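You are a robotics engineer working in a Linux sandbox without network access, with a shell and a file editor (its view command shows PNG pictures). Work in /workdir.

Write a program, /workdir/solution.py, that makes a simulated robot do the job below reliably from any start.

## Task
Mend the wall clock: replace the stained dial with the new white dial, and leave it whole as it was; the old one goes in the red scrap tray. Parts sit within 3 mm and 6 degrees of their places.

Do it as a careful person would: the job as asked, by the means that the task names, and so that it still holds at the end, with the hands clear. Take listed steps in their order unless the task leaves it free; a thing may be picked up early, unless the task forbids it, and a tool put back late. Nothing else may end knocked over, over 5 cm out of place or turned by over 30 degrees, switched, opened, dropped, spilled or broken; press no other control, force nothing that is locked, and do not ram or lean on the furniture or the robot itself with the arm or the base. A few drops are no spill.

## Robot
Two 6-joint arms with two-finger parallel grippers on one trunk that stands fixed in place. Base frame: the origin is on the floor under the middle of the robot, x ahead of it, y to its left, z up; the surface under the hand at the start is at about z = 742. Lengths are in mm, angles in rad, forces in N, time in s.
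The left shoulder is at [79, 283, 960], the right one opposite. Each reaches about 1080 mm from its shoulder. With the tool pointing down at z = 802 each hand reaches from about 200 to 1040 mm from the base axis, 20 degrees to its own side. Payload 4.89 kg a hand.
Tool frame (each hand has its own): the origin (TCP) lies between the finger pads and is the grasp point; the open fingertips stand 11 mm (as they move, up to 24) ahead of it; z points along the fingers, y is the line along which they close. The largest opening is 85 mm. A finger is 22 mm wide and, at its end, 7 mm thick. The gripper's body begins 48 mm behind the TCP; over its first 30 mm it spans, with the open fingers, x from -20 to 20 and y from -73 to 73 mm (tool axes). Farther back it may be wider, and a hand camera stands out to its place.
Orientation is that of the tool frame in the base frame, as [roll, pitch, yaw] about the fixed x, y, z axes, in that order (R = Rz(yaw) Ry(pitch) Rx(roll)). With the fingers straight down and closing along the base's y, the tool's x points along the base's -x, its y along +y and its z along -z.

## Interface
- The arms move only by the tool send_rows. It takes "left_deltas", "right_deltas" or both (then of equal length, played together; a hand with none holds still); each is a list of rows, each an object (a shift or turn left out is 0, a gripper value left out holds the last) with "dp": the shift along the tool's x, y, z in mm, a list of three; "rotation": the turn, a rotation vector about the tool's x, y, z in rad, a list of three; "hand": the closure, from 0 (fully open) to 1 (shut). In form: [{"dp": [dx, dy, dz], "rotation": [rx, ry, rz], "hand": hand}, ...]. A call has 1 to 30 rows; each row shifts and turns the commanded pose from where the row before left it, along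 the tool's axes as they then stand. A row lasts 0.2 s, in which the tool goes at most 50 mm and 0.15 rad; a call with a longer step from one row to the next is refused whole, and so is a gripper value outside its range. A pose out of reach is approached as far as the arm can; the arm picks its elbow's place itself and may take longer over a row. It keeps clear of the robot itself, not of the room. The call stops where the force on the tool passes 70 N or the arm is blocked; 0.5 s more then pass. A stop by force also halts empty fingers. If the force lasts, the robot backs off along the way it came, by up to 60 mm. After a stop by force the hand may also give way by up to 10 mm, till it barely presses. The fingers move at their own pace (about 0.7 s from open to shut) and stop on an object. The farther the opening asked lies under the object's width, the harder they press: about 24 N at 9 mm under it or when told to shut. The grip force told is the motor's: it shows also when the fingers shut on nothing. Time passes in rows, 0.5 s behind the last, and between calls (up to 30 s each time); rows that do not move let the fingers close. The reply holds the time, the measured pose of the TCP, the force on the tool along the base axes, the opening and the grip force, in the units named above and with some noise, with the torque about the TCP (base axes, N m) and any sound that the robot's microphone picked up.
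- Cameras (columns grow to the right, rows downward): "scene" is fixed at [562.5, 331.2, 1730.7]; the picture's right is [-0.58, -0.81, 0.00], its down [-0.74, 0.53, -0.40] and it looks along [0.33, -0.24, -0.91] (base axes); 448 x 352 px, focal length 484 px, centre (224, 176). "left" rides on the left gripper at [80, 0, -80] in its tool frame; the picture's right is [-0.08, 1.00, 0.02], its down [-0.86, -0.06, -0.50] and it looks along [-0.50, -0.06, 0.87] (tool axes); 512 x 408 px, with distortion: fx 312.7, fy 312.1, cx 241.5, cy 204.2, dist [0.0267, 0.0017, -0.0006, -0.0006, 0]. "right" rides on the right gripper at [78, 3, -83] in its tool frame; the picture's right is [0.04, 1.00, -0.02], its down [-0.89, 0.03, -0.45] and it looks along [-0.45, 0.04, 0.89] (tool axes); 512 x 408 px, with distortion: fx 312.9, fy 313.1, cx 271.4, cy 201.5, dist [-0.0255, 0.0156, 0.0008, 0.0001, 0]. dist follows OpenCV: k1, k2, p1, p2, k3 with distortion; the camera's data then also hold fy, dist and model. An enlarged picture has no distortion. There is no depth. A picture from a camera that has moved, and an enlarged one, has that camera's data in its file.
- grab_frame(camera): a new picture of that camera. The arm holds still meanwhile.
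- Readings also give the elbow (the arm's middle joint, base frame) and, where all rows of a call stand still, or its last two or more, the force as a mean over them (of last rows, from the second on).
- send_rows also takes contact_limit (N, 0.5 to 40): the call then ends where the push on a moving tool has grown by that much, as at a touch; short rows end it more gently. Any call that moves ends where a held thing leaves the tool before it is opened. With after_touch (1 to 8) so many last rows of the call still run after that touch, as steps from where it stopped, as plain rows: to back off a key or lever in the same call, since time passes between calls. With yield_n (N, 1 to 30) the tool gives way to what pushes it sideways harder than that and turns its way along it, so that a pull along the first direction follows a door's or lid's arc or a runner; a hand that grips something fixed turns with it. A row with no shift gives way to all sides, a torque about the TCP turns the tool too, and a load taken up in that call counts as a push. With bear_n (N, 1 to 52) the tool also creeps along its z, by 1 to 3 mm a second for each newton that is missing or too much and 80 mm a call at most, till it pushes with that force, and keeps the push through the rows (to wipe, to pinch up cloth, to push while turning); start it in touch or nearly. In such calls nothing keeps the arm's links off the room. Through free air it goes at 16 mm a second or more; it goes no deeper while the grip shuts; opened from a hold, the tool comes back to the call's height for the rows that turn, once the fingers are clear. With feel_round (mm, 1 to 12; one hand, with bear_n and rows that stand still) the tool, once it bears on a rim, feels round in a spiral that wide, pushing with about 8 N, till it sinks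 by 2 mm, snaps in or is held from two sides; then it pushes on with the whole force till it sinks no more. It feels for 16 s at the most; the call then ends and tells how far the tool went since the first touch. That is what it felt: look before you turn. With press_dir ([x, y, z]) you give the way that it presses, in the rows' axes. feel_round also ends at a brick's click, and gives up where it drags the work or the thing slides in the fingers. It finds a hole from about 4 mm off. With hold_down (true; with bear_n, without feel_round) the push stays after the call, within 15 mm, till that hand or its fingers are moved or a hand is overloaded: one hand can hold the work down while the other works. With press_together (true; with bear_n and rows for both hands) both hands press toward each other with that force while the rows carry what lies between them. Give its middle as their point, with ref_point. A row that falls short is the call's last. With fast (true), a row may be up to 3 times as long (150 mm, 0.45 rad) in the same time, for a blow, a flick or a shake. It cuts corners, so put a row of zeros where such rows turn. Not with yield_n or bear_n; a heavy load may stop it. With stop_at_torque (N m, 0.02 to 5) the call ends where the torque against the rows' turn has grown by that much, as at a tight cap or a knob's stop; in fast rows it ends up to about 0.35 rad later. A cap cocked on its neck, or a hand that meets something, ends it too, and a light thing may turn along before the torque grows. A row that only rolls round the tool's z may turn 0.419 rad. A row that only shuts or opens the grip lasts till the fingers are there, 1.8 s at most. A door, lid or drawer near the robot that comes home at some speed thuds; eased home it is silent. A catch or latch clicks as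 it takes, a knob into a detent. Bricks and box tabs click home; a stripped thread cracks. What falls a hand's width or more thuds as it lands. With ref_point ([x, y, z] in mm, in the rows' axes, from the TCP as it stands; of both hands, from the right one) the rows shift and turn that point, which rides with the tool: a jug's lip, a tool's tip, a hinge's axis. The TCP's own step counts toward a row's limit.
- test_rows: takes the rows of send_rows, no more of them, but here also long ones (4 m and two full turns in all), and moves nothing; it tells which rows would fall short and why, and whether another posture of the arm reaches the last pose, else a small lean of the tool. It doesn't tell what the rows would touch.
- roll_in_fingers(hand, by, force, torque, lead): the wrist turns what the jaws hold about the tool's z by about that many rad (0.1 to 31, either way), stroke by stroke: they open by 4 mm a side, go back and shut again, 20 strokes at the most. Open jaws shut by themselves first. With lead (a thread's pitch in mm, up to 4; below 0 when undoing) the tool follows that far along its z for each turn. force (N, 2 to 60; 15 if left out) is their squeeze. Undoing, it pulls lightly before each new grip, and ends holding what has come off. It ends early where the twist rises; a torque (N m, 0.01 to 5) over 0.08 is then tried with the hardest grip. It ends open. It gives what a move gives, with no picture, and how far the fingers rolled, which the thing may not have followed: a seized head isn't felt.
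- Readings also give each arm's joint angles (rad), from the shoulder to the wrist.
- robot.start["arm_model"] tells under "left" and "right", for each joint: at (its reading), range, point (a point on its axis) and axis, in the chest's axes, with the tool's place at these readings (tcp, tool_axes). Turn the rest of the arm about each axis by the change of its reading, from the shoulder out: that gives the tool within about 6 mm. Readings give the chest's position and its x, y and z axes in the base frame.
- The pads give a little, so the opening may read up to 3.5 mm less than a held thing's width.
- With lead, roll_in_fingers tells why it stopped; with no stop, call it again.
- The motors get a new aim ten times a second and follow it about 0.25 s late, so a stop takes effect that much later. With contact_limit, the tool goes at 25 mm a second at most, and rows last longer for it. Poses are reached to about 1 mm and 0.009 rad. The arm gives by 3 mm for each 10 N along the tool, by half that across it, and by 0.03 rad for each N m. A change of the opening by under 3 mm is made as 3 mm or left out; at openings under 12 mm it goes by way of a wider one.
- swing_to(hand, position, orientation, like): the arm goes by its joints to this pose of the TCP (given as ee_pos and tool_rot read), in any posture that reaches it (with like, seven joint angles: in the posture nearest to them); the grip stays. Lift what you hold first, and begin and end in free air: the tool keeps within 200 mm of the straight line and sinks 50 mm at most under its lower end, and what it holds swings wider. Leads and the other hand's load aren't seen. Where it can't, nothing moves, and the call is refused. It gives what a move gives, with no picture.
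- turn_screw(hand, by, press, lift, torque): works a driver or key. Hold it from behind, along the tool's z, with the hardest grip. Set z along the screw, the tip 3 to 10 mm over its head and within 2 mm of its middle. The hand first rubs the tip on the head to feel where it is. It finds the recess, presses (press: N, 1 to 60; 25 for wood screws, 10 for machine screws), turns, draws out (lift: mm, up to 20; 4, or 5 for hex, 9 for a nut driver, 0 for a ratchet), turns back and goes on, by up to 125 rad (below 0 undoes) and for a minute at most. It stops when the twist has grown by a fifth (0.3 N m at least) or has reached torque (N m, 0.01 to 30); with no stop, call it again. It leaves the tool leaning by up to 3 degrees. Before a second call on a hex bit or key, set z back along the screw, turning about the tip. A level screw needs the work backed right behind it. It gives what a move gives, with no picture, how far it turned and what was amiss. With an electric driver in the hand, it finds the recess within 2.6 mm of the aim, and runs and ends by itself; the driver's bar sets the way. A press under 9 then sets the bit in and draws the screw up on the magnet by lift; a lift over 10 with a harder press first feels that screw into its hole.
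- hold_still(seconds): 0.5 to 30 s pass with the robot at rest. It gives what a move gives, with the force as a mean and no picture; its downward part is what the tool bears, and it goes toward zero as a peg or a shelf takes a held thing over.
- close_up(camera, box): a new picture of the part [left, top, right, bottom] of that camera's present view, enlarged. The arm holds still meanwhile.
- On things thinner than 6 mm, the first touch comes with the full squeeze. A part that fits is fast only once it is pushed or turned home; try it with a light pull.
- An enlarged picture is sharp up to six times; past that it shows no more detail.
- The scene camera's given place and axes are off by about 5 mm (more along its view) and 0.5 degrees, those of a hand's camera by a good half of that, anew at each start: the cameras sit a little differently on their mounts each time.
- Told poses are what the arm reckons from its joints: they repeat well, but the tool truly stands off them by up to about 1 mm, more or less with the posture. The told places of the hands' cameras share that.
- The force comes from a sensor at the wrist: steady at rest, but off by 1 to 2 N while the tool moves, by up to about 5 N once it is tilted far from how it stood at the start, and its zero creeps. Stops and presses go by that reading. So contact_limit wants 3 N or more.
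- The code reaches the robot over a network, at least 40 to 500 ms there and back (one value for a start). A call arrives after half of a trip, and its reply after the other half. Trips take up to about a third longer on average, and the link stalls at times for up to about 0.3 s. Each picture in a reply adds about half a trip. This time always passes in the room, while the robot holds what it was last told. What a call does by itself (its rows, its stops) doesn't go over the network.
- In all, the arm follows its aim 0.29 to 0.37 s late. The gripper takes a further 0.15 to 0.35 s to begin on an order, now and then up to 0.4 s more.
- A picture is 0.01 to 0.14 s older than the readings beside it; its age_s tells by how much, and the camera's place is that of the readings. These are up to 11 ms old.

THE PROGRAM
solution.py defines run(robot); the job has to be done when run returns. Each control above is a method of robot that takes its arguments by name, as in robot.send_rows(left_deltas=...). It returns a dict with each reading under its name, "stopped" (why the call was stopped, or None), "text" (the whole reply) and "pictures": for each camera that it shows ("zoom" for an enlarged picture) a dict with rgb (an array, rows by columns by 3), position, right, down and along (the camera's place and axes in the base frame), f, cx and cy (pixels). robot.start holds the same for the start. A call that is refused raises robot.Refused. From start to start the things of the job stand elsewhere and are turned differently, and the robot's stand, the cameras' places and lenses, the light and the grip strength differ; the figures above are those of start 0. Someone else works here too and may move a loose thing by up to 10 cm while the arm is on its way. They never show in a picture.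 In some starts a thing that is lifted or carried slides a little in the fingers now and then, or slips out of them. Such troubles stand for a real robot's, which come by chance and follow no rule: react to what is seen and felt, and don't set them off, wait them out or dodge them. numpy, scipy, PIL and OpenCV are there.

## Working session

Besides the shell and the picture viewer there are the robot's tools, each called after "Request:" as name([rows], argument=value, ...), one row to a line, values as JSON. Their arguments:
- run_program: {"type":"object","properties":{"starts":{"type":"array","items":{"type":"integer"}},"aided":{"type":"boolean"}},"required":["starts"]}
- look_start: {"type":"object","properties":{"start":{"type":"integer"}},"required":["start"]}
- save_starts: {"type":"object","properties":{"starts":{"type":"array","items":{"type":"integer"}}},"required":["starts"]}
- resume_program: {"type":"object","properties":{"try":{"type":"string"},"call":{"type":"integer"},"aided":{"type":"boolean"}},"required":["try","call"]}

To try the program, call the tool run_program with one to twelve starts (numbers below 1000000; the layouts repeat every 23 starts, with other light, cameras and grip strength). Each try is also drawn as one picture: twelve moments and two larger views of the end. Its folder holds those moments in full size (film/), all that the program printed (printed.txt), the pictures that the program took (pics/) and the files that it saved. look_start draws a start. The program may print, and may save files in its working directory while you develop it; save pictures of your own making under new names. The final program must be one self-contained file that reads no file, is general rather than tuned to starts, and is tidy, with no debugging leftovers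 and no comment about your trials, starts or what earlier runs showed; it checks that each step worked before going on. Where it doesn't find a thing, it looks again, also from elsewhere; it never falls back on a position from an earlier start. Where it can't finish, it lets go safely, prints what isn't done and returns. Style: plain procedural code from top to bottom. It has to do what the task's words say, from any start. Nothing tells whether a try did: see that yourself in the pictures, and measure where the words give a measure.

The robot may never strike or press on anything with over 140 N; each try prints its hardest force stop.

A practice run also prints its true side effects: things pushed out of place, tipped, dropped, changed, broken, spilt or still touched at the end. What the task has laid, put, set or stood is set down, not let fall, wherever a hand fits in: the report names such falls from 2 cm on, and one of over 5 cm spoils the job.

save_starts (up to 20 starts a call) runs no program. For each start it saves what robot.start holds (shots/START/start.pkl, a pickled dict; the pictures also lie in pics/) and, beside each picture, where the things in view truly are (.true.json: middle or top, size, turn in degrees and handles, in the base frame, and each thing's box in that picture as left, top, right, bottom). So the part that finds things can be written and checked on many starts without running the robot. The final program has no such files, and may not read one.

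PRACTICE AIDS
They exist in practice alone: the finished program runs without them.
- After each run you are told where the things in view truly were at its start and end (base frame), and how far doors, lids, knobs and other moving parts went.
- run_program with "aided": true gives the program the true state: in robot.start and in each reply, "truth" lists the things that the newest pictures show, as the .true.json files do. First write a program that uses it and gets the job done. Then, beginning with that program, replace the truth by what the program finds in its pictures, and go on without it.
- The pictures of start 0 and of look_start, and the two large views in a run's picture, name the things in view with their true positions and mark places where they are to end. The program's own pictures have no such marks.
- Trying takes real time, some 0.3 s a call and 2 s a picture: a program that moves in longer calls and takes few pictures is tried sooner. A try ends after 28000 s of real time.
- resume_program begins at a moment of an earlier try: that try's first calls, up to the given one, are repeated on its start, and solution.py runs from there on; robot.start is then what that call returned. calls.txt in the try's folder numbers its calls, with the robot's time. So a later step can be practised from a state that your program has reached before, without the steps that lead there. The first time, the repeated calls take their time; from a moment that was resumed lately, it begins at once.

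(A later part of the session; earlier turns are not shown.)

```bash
        raise Setback(f"the fingers missed the {name}")
    if name in w.stack:
        move(w, hand, [raised(w.aim[hand], 7)], 0.7)
        if name in ("bezel", "cap") and "pop" not in w.heard:
            print("no pop")
        w.stack.remove(name)
        move(w, hand, [raised(tool, w.bench + 63 * w.scale + 8 - w.pose[name][2, 3])], 4)
    else:
        move(w, hand, [raised(w.aim[hand], 20)], 5)
    return hand, next_goal, place


def hover_height(w, name, goal, place):
    """How far over its place a part is held for the last look."""
    if goal == "clock":
        return w.bench + 63 * w.scale + 24 - place[2, 3]
    return 45.0


def line_up(w, hand, goal, place):
    """Bring the held part over its place, checking both by sight. Returns the place as it now is."""
    name = w.held
    for _ in range(5):
        above = raised(place, hover_height(w, name, goal, place)) @ w.grip
        if not np.isfinite(strain(w, hand, place @ w.grip)):
            raise Setback(f"the {name} cannot be put there as it is held")
        travel(w, hand, above)
        views = [look(w, hand)]
        if name in SMALL:
            points = corners_of(w, name, views[0].tool @ inverse(w.grip), 10)
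            if goal == "clock":
                points = np.vstack([points, apply(w.pose["case"], grid((-10, 10), (-10, 10), (45, 63)) * w.scale)])
            views.append(look_closely(w, hand, points))
        measure_grip(w, views[-1])
        views = [behind(w, view, name) for view in views]
        if goal == "clock":
            if not track_clock(w, views):
                raise Setback("the clock is not where it was")
            place = seat_of(w, name)
        elif goal == "tray":
            before = w.pose["tray"]
            if not track_tray(w, views[0]):
                raise Setback("the tray is not where it was")
            place = w.pose["tray"] @ inverse(before) @ place
        change = inverse(above) @ raised(place, hover_height(w, name, goal, place)) @ w.grip
        if np.linalg.norm(place_of(change)) < 8 and np.linalg.norm(turn_of(change)) < 0.15:
            return place
    raise Setback(f"the {name} could not be lined up with its place")


def height_over(w, hand, tool):
    return w.now[hand + "_ee_pos"][2] - tool[2, 3]


def let_go(w, hand):
    name = w.held
    w.pose[name] = tool_pose(w, hand) @ inverse(w.grip)
    set_gap(w, hand, opening(w, name))
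    w.held = None
    clear = w.aim[hand] @ frame((0, 0, -12))
    move(w, hand, [clear, raised(clear, 43)], 7)


def set_down(w, hand, place):
    """Lower the held part till it stands on the bench or in the tray, and let go."""
    name, tool = w.held, place @ w.grip
    move(w, hand, [raised(tool, 40)], 6)
    touched = follow(w, hand, [raised(tool, 4)], 4, contact_limit=4) or follow(w, hand, [raised(tool, -5)], 0.8, contact_limit=3)
    if not touched or not holding(w, hand) or height_over(w, hand, tool) > 4:
        w.bad_spots.append(place)
        raise Setback(f"the {name} did not come to stand at the right height")
    let_go(w, hand)
    w.pose[name] = level((*w.pose[name][:2, 3], place[2, 3]), yaw_of(w.pose[name]))
    locate(w, hand, name)


def seat_error(w, name):
    """How far a part is off its seat: sideways, in height, in tilt and in turn."""
    off = inverse(seat_of(w, name)) @ w.pose[name]
    return np.array([np.hypot(*off[:2, 3]), abs(off[2, 3]), tilt_of(off), abs(yaw_of(off))])


def inspect(w, hand, name):
    """Measure how the part last put on sits on the clock."""
    views = [look(w, hand)]
    if name in SMALL:
        views.append(look_closely(w, hand, corners_of(w, name, seat_of(w, name), 14)))
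    if not track_clock(w, views):
        raise Setback("the clock is not where it was")
    shape = clock_shape(w, name)
    if name in SMALL:
        seeds = scatter(seat_of(w, name), 0, 1, np.arange(-0.6, 0.61, 0.04) if name in POINTERS else (0,), np.arange(0, 9))
        pose, mark = search(w, views[-1], shape, seeds, 1, [0.1, 0.1, 1, 0.005, 0.005, 0.04 * (name in POINTERS)], tries=2)
    else:
        pose, mark = search(w, views[0], shape, scatter(seat_of(w, name), 4, 2), 2, [1, 1, 2, 0.03, 0.03, 0], tries=1)
        pose = finish_dial(w, views[0], name, pose, FREE) if name in DIALS else pose
    if pose is None or mark < 0.35:
        w.stack.remove(name)
        raise Setback(f"the {name} is not to be seen on the clock")
    w.pose[name] = pose
    if (seat_error(w, name) > [2, 1.8, 0.035, 0.06]).any():
        raise Setback(f"the {name} does not sit true")


def mount(w, hand, place):
    """Lower the held part over the post onto its seat, press it home if it clicks on, and let go."""
    name, tool = w.held, place @ w.grip
    entry = 9 if name == "bezel" else w.bench + 63 * w.scale + 3 - place[2, 3]
    move(w, hand, [raised(tool, height_over(w, hand, tool) - 5)], 4)
    move(w, hand, [raised(tool, entry)], 4, contact_limit=6)
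    settle(w, hand, raised(tool, entry))
    w.heard = ""
    if name in ("cap", "bezel"):
        follow(w, hand, [raised(tool, -6)], 0.8, contact_limit=14)
        if "click" not in w.heard:
            print("no click")
    else:
        if not follow(w, hand, [raised(tool, 2)], 1.6, contact_limit=7):
            follow(w, hand, [raised(tool, -1.5)], 0.5, contact_limit=3)
    if not holding(w, hand) or height_over(w, hand, tool) > 2.5:
        raise Setback(f"the {name} did not go down to its seat")
    let_go(w, hand)
    w.pose[name] = seat_of(w, name)
    w.stack.append(name)
    inspect(w, hand, name)


def recover(w):
    """After a setback: lift the hands clear, and put down whatever is still held."""
    for hand in HANDS:
        w.aim[hand] = tool_pose(w, hand)
        if apart(w.aim[hand], rest_pose(w, hand)) < 5:
            continue
        if w.held and not holding(w, hand):
            w.pose[w.held] = w.aim[hand] @ inverse(w.grip)
            w.pose[w.held] = level((*w.pose[w.held][:2, 3], w.bench), yaw_of(w.pose[w.held]))
            w.held = None
        if w.held:
            places, costs = places_for(w, w.held, "bench", w.grip[None])
            costs = costs + reach_costs(w, hand, w.held, places @ w.grip, "bench")
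            set_down(w, hand, line_up(w, hand, "bench", places[costs.argmin(), 0]))


def bring(w, name, goal):
    """Take a part to the "bench", the "tray" or its seat on the "clock", trying again after setbacks."""
    for _ in range(7):
        try:
            recover(w)
            hand, next_goal, place = pick_up(w, name, goal)
            place = line_up(w, hand, next_goal, place)
            if next_goal == "clock":
                mount(w, hand, place)
            else:
                set_down(w, hand, place)
            if next_goal == goal and whereabouts(w, name) == goal:
                return
        except Setback as setback:
            print(f"{name}: {setback}")
    raise Setback(f"the {name} could not be brought to the {goal}")


def new_world(robot):
    """All that the program knows, as it stands before it has looked at anything."""
    start = robot.start
    w = SimpleNamespace(robot=robot, now=start, heard="", held=None, grip=None, bad_spots=[],
                        bench=BENCH_ABOUT, scale=1.0, pose={"case": np.eye(4)},
                        stack=["stained dial", "hour hand", "minute hand", "cap", "bezel"],
                        tweak={camera: np.eye(4) for camera in ("scene", *HANDS)}, mount={}, last_view={})
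    w.pose.update({name: seat_of(w, name) for name in w.stack})
    w.aim = {hand: tool_pose(w, hand) for hand in HANDS}
    w.shoulder = {hand: np.add(start["chest position"], start["arm_model"][hand]["point"][0]) for hand in HANDS}
    return w


def run(robot):
    w = new_world(robot)
    steps = [("bezel", "bench"), ("cap", "bench"), ("minute hand", "bench"), ("hour hand", "bench"),
             ("stained dial", "tray"), ("white dial", "clock"), ("hour hand", "clock"), ("minute hand", "clock"),
             ("cap", "clock"), ("bezel", "clock")]
    try:
        take_stock(w)
        while steps:
            bring(w, *steps[0])
            steps.pop(0)
    except (Setback, robot.Refused) as setback:
        print(f"Stopped: {setback}. Not done: " + ", ".join(f"{name} to the {goal}" for name, goal in steps))
    for hand in HANDS:
        rest(w, hand)
E
cat > dev/t2.py <<'E'
from off import *
ims=[]
for s in range(12):
    w0,V,T=shot(s); t=time.time()
    w=new_world(SimpleNamespace(start=w0.now)); w.mount=w0.mount
    for h in HANDS: align_to_fingers(w,h,[V[h]])
    ok=spot_clock(w,V['scene']); e=place_of(w.pose['case'])[:2]-T['cream bezel']['centre'][:2]; es=w.scale-T['cream bezel']['size'][0]/174
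    w.scale=T['clock case']['size'][1]/229.3; w.bench=T['clock case']['foot_top_z'][0]
    w.pose['case']=level((*T['cream bezel']['centre'][:2],w.bench),np.radians(T['clock case']['yaw']+90)); w.pose.update({n:seat_of(w,n) for n in w.stack})
    w.main = min(HANDS, key=lambda hand: np.linalg.norm(place_of(w.pose["case"]) - w.shoulder[hand]))
    align_scene_camera(w,V['scene'])
    ok2=spot_tray(w,V['scene']) or spot_tray(w,V['left'])
    tr=T.get('scrap'); d=T['white dial']; y=np.radians(d['yaw']+90)
    w.pose['white dial']=level(np.array([*d['centre'][:2],w.bench])-5*heading(y),y)
    map_bench(w,list(V.values()))
    print(s,ok,e.round(),f'{es:.3f}',ok2,(place_of(w.pose['tray'])[:2]-tr['top'][:2]).round(),w.tray_size.round(),np.array(tr['size'])+6,round((np.degrees(yaw_of(w.pose['tray']))-tr['yaw']+45)%90-45,1),f'{time.time()-t:.1f}s',end=' | ')
    im=flatten(V['scene'],map_plane(w.bench))[0]
    for name,goal in [("bezel", "bench"), ("cap", "bench"), ("minute hand", "bench"), ("hour hand", "bench"),("stained dial", "tray"), ("white dial", "clock"), ("hour hand", "clock"), ("minute hand", "clock"),("cap", "clock"), ("bezel", "clock")]:
      try:
        for k in range(3):
            hand,grip,g2,place=plan_move(w,name,goal)
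            if name in DIALS or abs(grip[2,0])>0.01: print(name[:5],hand[0],g2,f'{grip[2,0]:.1f}',end='; ')
            if name in w.stack: w.stack.remove(name)
            if name=='white dial' and g2=='clock': H=terrain(w)-w.bench
            w.pose[name]=place
            if g2=='clock': w.stack.append(name)
            if g2==goal: break
      except Setback as e: print('!!',e,end=';')
    print(f'{time.time()-t:.1f}s')
    im[...,1]=np.where((H>0)&(w.clutter==0),im[...,1]*.5+120,im[...,1]); im[...,2]=np.where(w.clutter>0,255,im[...,2]); im[...,0]=np.where(w.clutter>100,0,im[...,0])
    im[np.abs(np.minimum(inside_border(w.front,MAP_CELLS),inside_border(w.wall,MAP_CELLS)))<2.5]=(255,255,0)
    ims.append(im[::-1,::-1].astype(np.uint8))
tile(ims,4,labels=list(range(12)))
E
python3 dev/t2.py
```

```text
0 True [6. 4.] 0.007 True [-1.  1.] [200. 165.] [198. 164.] -0.0 1.2s | stain l tray 0.0; white r clock 0.4; 1.9s
1 True [-5. 11.] 0.009 True [-1.  5.] [172. 177.] [182. 173.] 0.0 1.1s | stain l tray 0.0; white l bench 0.0; white l clock 0.0; 4.2s
2 True [-2.  8.] 0.012 True [ 0. -0.] [176. 180.] [178. 183.] -0.4 1.1s | stain l tray 0.0; white r clock 0.0; 1.8s
3 True [-10.   7.] -0.005 True [-2.  0.] [193. 159.] [193. 161.] 0.6 1.1s | stain l tray 0.0; white l clock 0.0; 1.8s
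4 True [ 6. -6.] 0.002 True [-0. -0.] [199. 184.] [198. 184.] 0.1 1.1s | stain l tray 0.0; white l bench 0.4; white l clock 0.0; 4.5s
5 True [ 1. -3.] -0.002 True [-1. -2.] [188. 156.] [196. 162.] -0.6 1.0s | stain l tray 0.0; white l clock 0.4; 1.8s
6 True [-8. -3.] -0.013 True [-1. -1.] [177. 176.] [180. 181.] 0.5 1.1s | stain l tray 0.0; white l clock 0.0; 1.8s
7 True [4. 2.] 0.004 True [-1. -3.] [177. 169.] [180. 171.] -0.4 1.0s | stain l tray 0.0; white l clock 0.4; 1.8s
8 True [-9.  4.] -0.007 True [1. 1.] [176. 195.] [196. 179.] -0.5 1.1s | stain l tray 0.0; white l clock 0.0; 1.9s
9 True [11.  3.] -0.002 True [ 2. -0.] [156. 188.] [188. 158.] 0.3 1.0s | stain l tray 0.0; white l clock 0.0; 1.8s
10 True [ 1. -4.] 0.007 True [ 3. -1.] [184. 160.] [195. 168.] -1.0 1.0s | stain l tray 0.0; white l clock 0.0; 1.8s
11 True [-15.  -9.] 0.008 True [-0. -1.] [183. 185.] [185. 184.] -0.5 1.0s | stain l tray 0.0; white l clock 0.0; 1.8s
```

View /workdir/tmp/a.png

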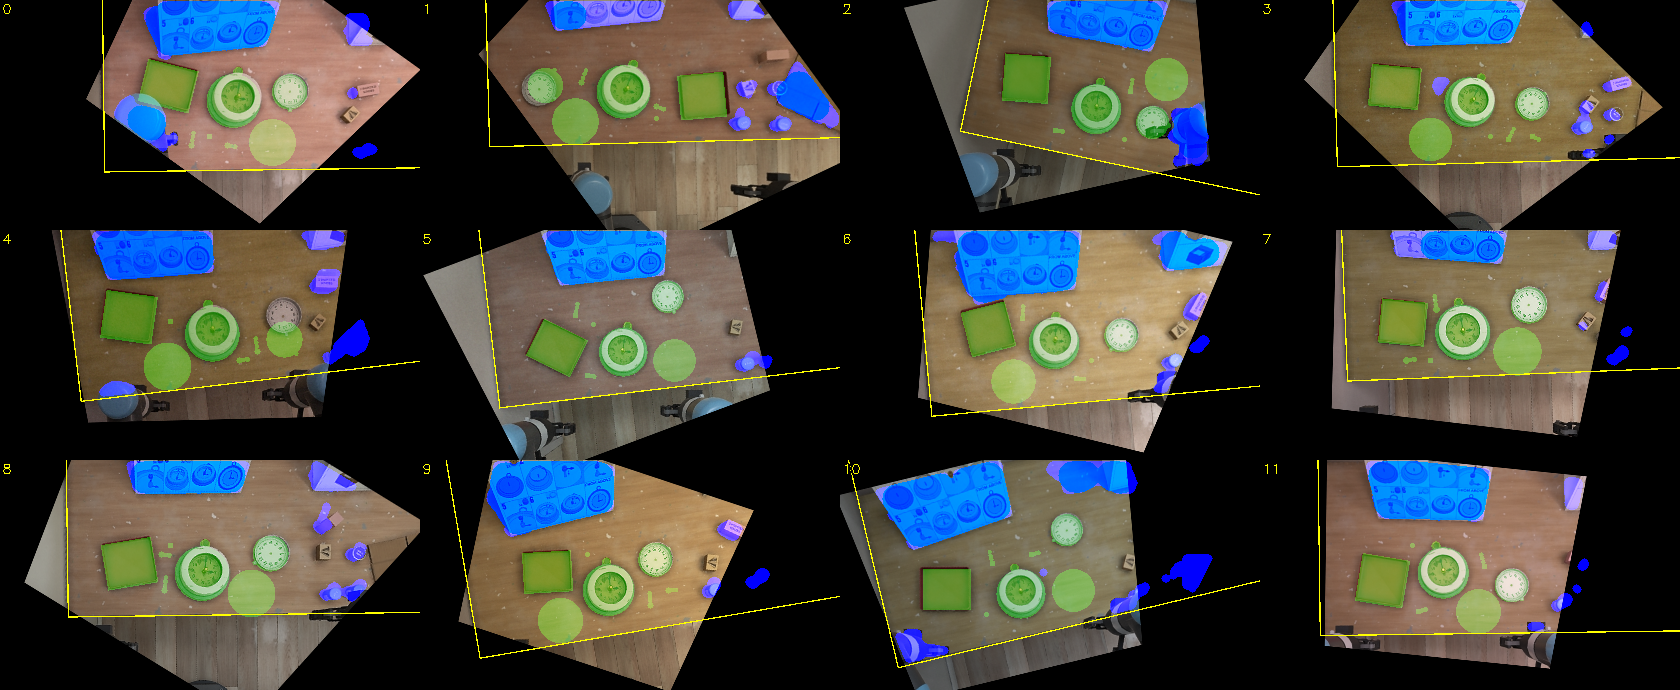

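```bash
cd /workdir && wc src/*.py && cat src/10_base.py src/20_shapes.py src/30_vision.py
```

```text
   86   263  2238 src/10_base.py
  121   956  6640 src/20_shapes.py
  250  1777 13568 src/30_vision.py
  123   792  6251 src/40_map.py
  155  1020  7800 src/50_motion.py
  267  1717 13021 src/60_find.py
  317  1990 15277 src/70_task.py
 1319  8515 64795 total
"""Mend the wall clock: take it apart, scrap the stained dial, fit the white one, rebuild it at 3:00.

Every part is found by matching a model of its edges to the pictures: where it lies, again while it
is held, and once more after it is let go. Poses are 4 x 4 matrices; lengths are mm, angles rad.
"""
from types import SimpleNamespace

import cv2
import numpy as np
from scipy import ndimage
from scipy.spatial.transform import Rotation

UP = np.array([0.0, 0.0, 1.0])
HANDS = ("left", "right")
BENCH_ABOUT = 742.0


class Setback(Exception):
    """A step did not work."""


# ---------------------------------------------------------------- poses

def heading(angle):
    return np.stack([np.cos(angle), np.sin(angle), np.zeros_like(angle, float)], -1)


def wrap(angle):
    return (angle + np.pi) % (2 * np.pi) - np.pi


def unit(vectors):
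    return vectors / np.maximum(np.linalg.norm(vectors, axis=-1, keepdims=True), 1e-9)


def frame(position=(0, 0, 0), turn=(0, 0, 0)):
    """Pose(s) from position(s) and rotation vector(s)."""
    position, turn = np.broadcast_arrays(np.asarray(position, float), np.asarray(turn, float))
    pose = np.zeros(position.shape[:-1] + (4, 4))
    pose[..., :3, :3] = Rotation.from_rotvec(turn.reshape(-1, 3).copy()).as_matrix().reshape(turn.shape + (3,))
    pose[..., :3, 3] = position
    pose[..., 3, 3] = 1
    return pose


def level(position, yaw=0.0):
    return frame(position, np.multiply.outer(yaw, UP))


def inverse(pose):
    return np.linalg.inv(pose)


def apply(pose, points):
    return points @ np.swapaxes(pose[..., :3, :3], -1, -2) + pose[..., None, :3, 3]


def raised(pose, height):
    return frame(np.multiply.outer(height, UP)) @ pose


def place_of(pose):
    return pose[..., :3, 3].copy()


def yaw_of(pose):
    return np.arctan2(pose[..., 1, 0], pose[..., 0, 0])


def tilt_of(pose):
    return np.arccos(np.clip(pose[..., 2, 2], -1, 1))


def turn_of(pose):
    return Rotation.from_matrix(pose[..., :3, :3]).as_rotvec()


def apart(a, b):
    """Level distance between poses."""
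    return np.linalg.norm(a[..., :2, 3] - b[..., :2, 3], axis=-1)


def grid(*axes):
    return np.stack(np.meshgrid(*axes, indexing="ij"), -1).reshape(-1, len(axes)).astype(float)


# ---------------------------------------------------------------- shapes
# In units of a clock 200 across, which the measured scale turns into mm. A part's origin is the
# middle of its underside; its x points to 12 o'clock or along its pointer.
# An edge row is (point, tangent, printed); a tube is (inner radius, outer radius, bottom, top).

def circle(radius, z, count, printed=0, middle=(0, 0), span=np.pi):
    angles = (np.arange(count) + 0.5) / count * 2 * span - span
    return np.c_[radius * heading(angles) + [*middle, z], heading(angles + np.pi / 2), np.full(count, printed)]


def line(start, end, count, printed=0):
    start, end = np.array(start, float), np.array(end, float)
    points = start + np.outer((np.arange(count) + 1) / (count + 1), end - start)
    return np.c_[points, np.tile([*unit(end - start), printed], (count, 1))]


def mirrored(edges):
    return np.vstack([edges, edges * [1, -1, 1, 1, -1, 1, 1]])


def make_shape(edges, tubes=(), walls=()):
    """Walls (radius, bottom, top) are cylinders whose outlines count as edges."""
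    return SimpleNamespace(edges=np.vstack(edges), tubes=np.array(tubes, float).reshape(-1, 4),
                           walls=np.array(walls, float).reshape(-1, 3))


def hand_shape(*corners):
    pointer = [mirrored(line((*a, 2.2), (*b, 2.2), int((b[0] - a[0]) / 2) + 3)) for a, b in zip(corners, corners[1:])]
    hub = [circle(radius, z, count) for radius, count in ((9, 44), (4.3, 22)) for z in (0, 10)]
    return make_shape(hub + pointer, [(4.3, 9, 0, 10)], [(9, 0, 10)])


def tray_shape(length, width, height):
    x, y = length / 2, width / 2
    return make_shape([mirrored(line((-x + 8, y, height), (x - 8, y, height), 40)),
                       line((x, -y + 8, height), (x, y - 8, height), 40),
                       line((-x, -y + 8, height), (-x, y - 8, height), 40)])


DIAL = make_shape([circle(55.15, 3, 120, printed=1), circle(4.7, 3, 16), circle(64.3, 16, 40)]
                  + [line(50.5 * way + 3 * UP, 54.5 * way + 3 * UP, 3, printed=1)
                     for way in heading(np.arange(12) * np.pi / 6)],
                  [(4.7, 61, 0, 3), (59.5, 63, 3, 9), (62, 64.3, 9, 16)])
SHAPES = {
    "case": make_shape([circle(75.3, 32, 100), circle(75.5, 26, 100), circle(91, 26, 60),
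                        circle(2.5, 63, 20), circle(4, 61.5, 24), circle(4, 32, 16),
                        mirrored(circle(1.5, 39, 6, middle=(70.4, 7.8))),
                        circle(15.8, 11.6, 20, middle=(112.4, 0), span=2.2),
                        circle(11.8, 11.6, 16, middle=(112.4, 0), span=2.2)],
                       [(0, 98, 0, 14), (0, 91, 14, 26), (0, 75.3, 26, 32), (0, 4, 32, 61.5)], [(4, 34, 61.5)]),
    "bezel": make_shape([circle(85, 29, 100), circle(60.85, 31, 100), circle(60.85, 22.7, 80), circle(86.7, 0, 80)],
                        [(60.85, 75, 29, 31), (60.85, 85, 22.7, 29), (77, 85.4, 10, 22.7), (77, 86.1, 0, 10)]),
    "stained dial": DIAL,
    "white dial": DIAL,
    "hour hand": hand_shape((10, 2.15), (19.8, 1.65), (24.5, 6.25), (36.2, 0.5)),
    "minute hand": hand_shape((10, 2.2), (28.8, 1.65), (36.1, 4.1), (54.1, 0.5)),
    "cap": make_shape([circle(8, 11, 44), circle(4, 15, 26), circle(8, 0, 44), circle(4.3, 0, 22)],
                      [(0, 8, 0, 11), (0, 6, 11, 13), (0, 4, 13, 15)], [(8, 0, 11)]),
}
# The outline of the wide-open fingers, in mm in the tool frame.
FINGERS = make_shape([mirrored(line(a, b, 10)) for a, b in (
    ((11, 42.7, 7.5), (11, 49.2, 7.5)), ((11, 49.2, 6), (11, 49.2, -2)),
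    ((6, 42.7, 10.9), (-6, 42.7, 10.9)), ((-11, 42.7, 5), (-11, 42.7, -20)))])
# Where each part sits on the case, with the hands at 3:00.
SEATS = {"stained dial": level(32 * UP), "white dial": level(32 * UP), "hour hand": level(35 * UP, -np.pi / 2),
         "minute hand": level(45 * UP), "cap": level(55.7 * UP), "bezel": level(26 * UP)}
# The room that a thing takes, as upright cylinders (x, radius, height).
BULK = {"case": [(0, 100, 16), (0, 91, 32), (112, 16, 14), (0, 4, 63)], "bezel": [(0, 87, 32)],
        "stained dial": [(0, 65, 16), (69, 6, 4)], "white dial": [(0, 65, 16), (69, 6, 4)],
        "hour hand": [(0, 9, 10), (16, 6, 3), (29, 7, 3)], "cap": [(0, 8, 15)],
        "minute hand": [(0, 9, 10), (18, 6, 3), (34, 6, 3), (49, 6, 3)]}
DIALS = ("stained dial", "white dial")
POINTERS = ("hour hand", "minute hand")
SMALL = POINTERS + ("cap",)
TRAY_RIM, TRAY_FLOOR, TRAY_WALL = 25.0, 4.0, 3.0


def outline(shape, eye):
    """The edges of a shape that can be seen from a point in its own frame."""
    edges = [shape.edges]
    for radius, bottom, top in shape.walls:
        spread = np.arccos(min(1.0, radius / max(np.hypot(*eye[:2]), 1e-6)))
        if np.hypot(*eye[:2]) > 0.25 * abs(eye[2]):
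            for side in radius * heading(np.arctan2(eye[1], eye[0]) + np.array([spread, -spread])):
                edges.append(line(side + bottom * UP, side + top * UP, int((top - bottom) / 2)))
    edges = np.vstack(edges)
    return edges[~shaded(shape.tubes + [0.25, -0.25, 0.25, -0.25], edges[:, :3], eye)]


def shaded(tubes, points, eye):
    """Which points have one of the tubes between them and the eye."""
    ray = eye - points
    rise = np.where(np.abs(ray[:, 2:]) < 1e-6, 1e-6, ray[:, 2:])
    low, high = np.sort(np.clip([(tubes[:, k] - points[:, 2:]) / rise for k in (2, 3)], 0, 1), axis=0)
    a, b, c = ((u[:, :2] * v[:, :2]).sum(1)[:, None] for u, v in ((ray, ray), (ray, points), (points, points)))
    first, nearest, last = (a * t * t + 2 * b * t + c for t in (low, np.clip(-b / (a + 1e-9), low, high), high))
    return ((high > low) & (nearest < tubes[:, 1] ** 2) & (np.maximum(first, last) > tubes[:, 0] ** 2)).any(1)


def clock_shape(w, seen=None):
    """The case with all that is on it; with `seen`, only that part's edges, in its own frame."""
    edges, tubes, walls = [], [], []
    for name in ["case"] + w.stack:
        shape, pose = SHAPES[name], inverse(w.pose[seen or "case"]) @ w.pose[name]
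        pose[:3, 3] /= w.scale
        tubes.append(shape.tubes + [0, 0, pose[2, 3], pose[2, 3]])
        if seen in (None, name):
            edges.append(np.c_[apply(pose, shape.edges[:, :3]), shape.edges[:, 3:6] @ pose[:3, :3].T, shape.edges[:, 6]])
            walls.append(shape.walls + [0, pose[2, 3], pose[2, 3]])
    return make_shape(edges, np.vstack(tubes), np.vstack(walls))


def seat_of(w, name):
    return w.pose["case"] @ level(place_of(SEATS[name]) * w.scale, yaw_of(SEATS[name]))


def tip_length(gap):
    """How far the fingertips stand ahead of the TCP at this opening."""
    return np.sqrt(57.15 ** 2 - (gap / 2 - 5.7) ** 2) - 33.2


# ---------------------------------------------------------------- pictures

def tool_pose(w, hand):
    return frame(w.now[hand + "_ee_pos"], Rotation.from_euler("xyz", w.now[hand + "_tool_rot"]).as_rotvec())


def pixels(view, points):
    """Picture coordinates of points given in the camera's frame."""
    depth = np.maximum(points[..., 2], 1.0)
    x, y = points[..., 0] / depth, points[..., 1] / depth
    if view.dist is not None:
        k1, k2, p1, p2, k3 = (float(k) for k in view.dist)
        r2 = np.minimum(x * x + y * y, 2.0)
        k = 1 + r2 * (k1 + r2 * (k2 + r2 * k3))
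        x, y = x * k + 2 * p1 * x * y + p2 * (r2 + 2 * x * x), y * k + 2 * p2 * x * y + p1 * (r2 + 2 * y * y)
    return np.stack([view.cx - 0.5 + view.fx * x, view.cy - 0.5 + view.fy * y], -1)


def sample(image, at):
    at = np.clip(at, -1e4, 1e4).astype(np.float32)
    return cv2.remap(image, at[..., 0], at[..., 1], cv2.INTER_LINEAR)


def make_view(w, camera, picture):
    """A picture with its camera's corrected pose and a mask of what the fingers leave clear."""
    told = frame(picture["position"])
    told[:3, :3] = np.column_stack([picture["right"], picture["down"], picture["along"]])
    rgb = np.asarray(picture["rgb"], np.float32)
    view = SimpleNamespace(rgb=rgb, told=told, pose=told @ w.tweak[camera], dist=picture.get("dist"), fields={},
                           fx=picture["f"], fy=picture.get("fy", picture["f"]), cx=picture["cx"], cy=picture["cy"],
                           clear=np.pad(np.ones(np.subtract(rgb.shape[:2], 6), np.float32), 3))
    if camera in HANDS:
        view.tool = told @ inverse(w.mount.setdefault(camera, inverse(tool_pose(w, camera)) @ told))
        half, tip = w.now[camera + "_finger_gap"] / 2, tip_length(w.now[camera + "_finger_gap"])
        blocks = (grid((-11, 11.5), (half - 0.5, half + 7.5), (tip - 1.5, tip - 40)),
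                  np.vstack([grid((-8, 9), (half + 6, half + 13), (tip - 5,)),
                             grid((-10, 11), (half + 6, half + 16), (tip - 45,))]),
                  np.vstack([grid((-19, 19), (half + 4, half + 32), (tip - 42,)), grid((-19, 19), (8, 70), (-62,))]))
        for block in blocks:
            for side in (1, -1):
                corners = pixels(view, apply(inverse(view.pose) @ view.tool, block * [1, side, 1]))
                cv2.fillConvexPoly(view.clear, cv2.convexHull(np.round(corners).astype(np.int32)), 0)
    return view


def look(w, camera):
    w.last_view[camera] = make_view(w, camera, w.robot.grab_frame(camera=camera)["pictures"][camera])
    return w.last_view[camera]


def look_closely(w, camera, points):
    """An enlarged picture of these points; the camera has not moved since its last plain picture."""
    view = w.last_view[camera]
    size = np.array(view.rgb.shape[1::-1])
    at = np.clip(pixels(view, apply(inverse(view.pose), points)), 0, size)
    half = size / 2 * np.clip(((np.ptp(at, axis=0) + 30) / size).max(), 0.2, 0.95)
    middle = np.clip((at.min(0) + at.max(0)) / 2, half, size - half)
    reply = w.robot.close_up(camera=camera, box=[int(v) for v in (*(middle - half), *(middle + half))])
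    return make_view(w, camera, reply["pictures"]["zoom"])


def to_camera(w, view, pose):
    return inverse(view.pose) @ pose @ np.diag([w.scale, w.scale, w.scale, 1])


def with_mask(view, clear):
    return SimpleNamespace(**{**vars(view), "clear": clear})


def behind(w, view, name):
    """The view less what a part in front hides."""
    rows, columns = view.clear.shape
    at = grid(np.arange(2, rows, 4), np.arange(2, columns, 4))
    far = 600 * np.c_[(at[:, 1] - view.cx) / view.fx, (at[:, 0] - view.cy) / view.fy, np.ones(len(at))]
    back = inverse(to_camera(w, view, w.pose[name]))
    hidden = shaded(SHAPES[name].tubes + [-2, 2, -1, 1], apply(back, far), place_of(back))
    hidden = cv2.resize(hidden.reshape(-1, len(range(2, columns, 4))).astype(np.float32), (columns, rows))
    return with_mask(view, view.clear * (hidden < 0.1))


def flatten(view, points):
    """The colours at a 2-D array of points, and which of them are in clear view."""
    at = pixels(view, apply(inverse(view.pose), points))
    return sample(view.rgb, at), sample(view.clear, at) > 0.99


# ---------------------------------------------------------------- matching shapes to pictures

def edge_field(view, blur):
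    """The edge direction (as a doubled angle) at each pixel, of length 1 where the edge is distinct."""
    blur = 2 ** (round(2 * np.log2(max(blur, 0.7))) / 2)
    if blur not in view.fields:
        smooth = cv2.GaussianBlur(view.rgb, (0, 0), max(0.6, 0.5 * blur))
        gy, gx = np.gradient(smooth, axis=(0, 1))
        tensor = np.dstack([(gx * gx - gy * gy).sum(2), (2 * gx * gy).sum(2), (gx * gx + gy * gy).sum(2)])
        tensor = cv2.GaussianBlur(tensor, (0, 0), 0.8 * blur)
        view.fields[blur] = tensor[..., :2] / (tensor[..., 2:] + np.float32(6 / max(1, blur) ** 1.5))
    return view.fields[blur]


def agreement(view, shape, poses, blur, share=0.35):
    """How well (up to 1) the picture's edges run along the shape's, for poses in the camera's frame.

    Less than `share` of the outline in view lowers the mark."""
    marks = np.zeros(len(poses))
    field = edge_field(view, blur) * view.clear[..., None]
    eyes = -np.einsum("kij,ki->kj", poses[:, :3, :3], poses[:, :3, 3]) / (poses[:, :3, 0] ** 2).sum(1)[:, None]
    _, group = np.unique(np.round(unit(eyes) * 5) @ [1, 16, 256], return_inverse=True)
    for members in np.split(np.argsort(group, kind="stable"), np.cumsum(np.bincount(group))[:-1]):
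        edges = outline(shape, eyes[members[0]]).astype(np.float32)
        edges = edges[::1 + (len(edges) // 100 if len(poses) > 50 else 0)]
        for chunk in np.array_split(members, 1 + len(members) // 2000):
            pose = poses[chunk].astype(np.float32)
            points, tangents = apply(pose, edges[:, :3]), edges[:, 3:6] @ np.swapaxes(pose[:, :3, :3], 1, 2)
            at = pixels(view, points)
            dx, dy = (tangents[..., k] * points[..., 2] - points[..., k] * tangents[..., 2] for k in (0, 1))
            found = sample(field, at)
            along = (found[..., 0] * (dy * dy - dx * dx) - found[..., 1] * 2 * dx * dy) / (dx * dx + dy * dy + 1e-9)
            marks[chunk] = along.sum(1) / np.maximum(sample(view.clear, at).sum(1), share * len(edges))
    return marks


def nearest_edges(view, shape, pose, reach):
    """For the shape's visible points: the points, the picture's edges beside them, and their normals."""
    edges = outline(shape, place_of(inverse(pose)))
    at = pixels(view, apply(pose, edges[:, :3]))
    along = unit(pixels(view, apply(pose, edges[:, :3] + 0.01 * edges[:, 3:6])) - at)
    across = along[:, ::-1] * [1, -1]
    steps = np.arange(-round(2 * reach) - 4, round(2 * reach) + 5) / 2
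    smooth = cv2.GaussianBlur(view.rgb, (0, 0), 0.7)
    profile = sum(sample(smooth, (at + k * along)[:, None] + steps[:, None] * across[:, None]) for k in (-1.5, 0, 1.5)) / 3
    grey = profile.sum(2)
    strength = np.where(edges[:, 6:] > 0, grey[:, 6:] + grey[:, :-6] - 2 * grey[:, 3:-3],
                        np.linalg.norm(profile[:, 4:-2] - profile[:, 2:-4], axis=2))
    before, here, after, steps = strength[:, :-2], strength[:, 1:-1], strength[:, 2:], steps[4:-4]
    merit = ((here > before) & (here >= after) & (here > 2.5)) * np.sqrt(np.abs(here)) * np.exp(-1.5 * (steps / reach) ** 2)
    best = np.arange(len(edges)), merit.argmax(1)
    offset = steps[best[1]] + 0.25 * (before - after)[best] / np.minimum((before + after - 2 * here)[best], -1e-6)
    found = at + offset[:, None] * across
    good = (merit[best] > 0) & (sample(view.clear, np.stack([at, found])).min(0) > 0.99)
    return edges[good, :3], found[good], across[good]


def fit(sights, poses_at, spread, reach=1.5):
    """Least squares: the numbers x, each within about `spread` of 0, that lay shapes on the pictures' edges.

    sights are pairs (view, shape); poses_at(x) gives each shape's pose in its camera's frame."""
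    spread = np.asarray(spread, float)
    x = np.zeros(len(spread))
    for shrink in (1, 0.8, 0.6, 0.4, 0.3, 0.2):
        poses = poses_at(x * spread)
        reaches = [1.5 + shrink * reach * view.fx / np.linalg.norm(place_of(pose)) for (view, _), pose in zip(sights, poses)]
        pairs = [nearest_edges(*sight, pose, r) for sight, pose, r in zip(sights, poses, reaches)]
        tolerance = np.concatenate([np.full(len(pair[0]), r / 2.5) for pair, r in zip(pairs, reaches)])

        def misses(values):
            return np.concatenate([((pixels(view, apply(pose, points)) - found) * across).sum(1) for
                                   (view, _), pose, (points, found, across) in zip(sights, poses_at(values * spread), pairs)])

        miss = misses(x)
        slope = np.stack([(misses(x + 1e-3 * e) - miss) / 1e-3 for e in np.eye(len(x))], 1)
        step = np.zeros(len(x))
        for _ in range(8):
            weight = 1 / (1 + ((miss + slope @ step) / tolerance) ** 2) ** 2
            step = -np.linalg.solve(slope.T @ (slope * weight[:, None]) + np.eye(len(x)), slope.T @ (weight * miss) + x)
        x += step
    return x * spread


def refine(w, views, shape, pose, spread, pivot=None):
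    """The nearby pose that fits best; `spread` holds shifts and turns along and about the pivot's axes."""
    pivot = pose if pivot is None else pivot

    def moved(x):
        return pivot @ frame(x[:3], x[3:]) @ inverse(pivot) @ pose

    return moved(fit([(view, shape) for view in views], lambda x: [to_camera(w, view, moved(x)) for view in views], spread))


def mark_of(w, view, shape, pose):
    seen = to_camera(w, view, pose)
    return agreement(view, shape, seen[None], 0.3 * view.fx / np.linalg.norm(place_of(seen)))[0]


def search(w, view, shape, seeds, spacing, spread, pivot=None, tries=4):
    """The best-fitting pose and its mark, starting from seed poses that lie about `spacing` apart."""
    seen = to_camera(w, view, seeds)
    blur = spacing * view.fx / np.median(np.linalg.norm(place_of(seen), axis=1))
    marks = agreement(view, shape, seen, 0.6 * blur)
    jitter = np.random.default_rng(0).normal(size=(4, 300, 6)) * spread
    jitter[:, 0] = 0
    results = []
    for _ in range(tries):
        pose = seeds[marks.argmax()]
        alike = np.linalg.norm(seeds[:, :3, :3] - pose[:3, :3], axis=(1, 2)) < 0.5
        marks[alike & (np.linalg.norm(place_of(seeds) - place_of(pose), axis=1) < 3 * spacing)] = -1
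        for shrink, moves in zip((0.7, 0.5, 0.3, 0.15), jitter):
            about = pose if pivot is None else pivot
            near = about @ frame(shrink * moves[:, :3], shrink * moves[:, 3:]) @ inverse(about) @ pose
            pose = near[agreement(view, shape, to_camera(w, view, near), 0.7 * shrink * blur).argmax()]
        pose = refine(w, [view], shape, pose, spread, pivot)
        results.append((pose, mark_of(w, view, shape, pose)))
        if marks.max() < 0:
            break
    return max(results, key=lambda result: result[1])


def scatter(pose, reach, spacing, turns=(0,), heights=(0,)):
    """Copies of a pose, shifted over a level disc and turned about the upright."""
    steps = np.arange(-(reach // spacing), reach // spacing + 1) * spacing
    moves = grid(steps, steps, heights, turns)
    moves = moves[np.hypot(moves[:, 0], moves[:, 1]) <= reach]
    return level(place_of(pose) + moves[:, :3], moves[:, 3]) @ frame(-place_of(pose)) @ pose


def read_noon(w, view, pose):
    """A dial's pose turned so that its x points to the printed 12, and how well the numerals match."""
    face = np.zeros((440, 440), np.uint8)
    for hour in range(1, 13):
        (width, _), _ = cv2.getTextSize(str(hour), cv2.FONT_HERSHEY_TRIPLEX, 2.1, 4)
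        x, y = 220 + 166 * np.sin(hour * np.pi / 6), 220 - 166 * np.cos(hour * np.pi / 6)
        cv2.putText(face, str(hour), (int(x - width / 2 + 2), int(y + 22)), cv2.FONT_HERSHEY_TRIPLEX, 2.1, 255, 4)
    ring = np.arange(30, 51, 0.5)[:, None, None] * heading(np.radians(np.arange(360)))
    drawn = sample(face.astype(np.float32), 220 - 4 * ring[..., 1::-1])
    colours, clear = flatten(view, apply(pose, (ring + 3 * UP) * w.scale))
    ink, clear = -np.log(colours.sum(2) + 10), clear.astype(np.float32)
    ink, drawn = ((cv2.GaussianBlur(image * mask, (0, 0), 1.5) / (cv2.GaussianBlur(mask, (0, 0), 1.5) + 1e-6)
                   - cv2.GaussianBlur(image * mask, (0, 0), 6) / (cv2.GaussianBlur(mask, (0, 0), 6) + 1e-6)) * mask
                  for image, mask in ((ink, clear), (drawn, np.ones_like(clear))))
    turned = [np.roll(drawn, degrees, 1) * clear for degrees in range(360)]
    match = np.array([(ink * each).sum() / (np.linalg.norm(ink) * np.linalg.norm(each) + 1e-6) for each in turned])
    return pose @ level((0, 0, 0), np.radians(match.argmax())), match.max()


def finger_sight(view):
    return with_mask(view, np.ones_like(view.clear)), FINGERS


def align_to_fingers(w, hand, views):
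    """Correct where a hand's camera sits from where its pictures show the open fingers."""
    shifts = frame(grid(*[np.arange(-9, 9.1, 0.75)] * 3))
    sights = [finger_sight(view) for view in views]
    rough = shifts[sum(agreement(*sight, inverse(w.mount[hand] @ shifts), 1.0) for sight in sights).argmax()]
    x = fit(sights, lambda x: [inverse(view.told @ rough @ frame(x[:3], x[3:])) @ view.tool for view in views],
            [3, 3, 3, 0.01, 0.01, 0.01], reach=1.0)
    w.tweak[hand] = rough @ frame(x[:3], x[3:])
    for view in views:
        view.pose = view.told @ w.tweak[hand]
```

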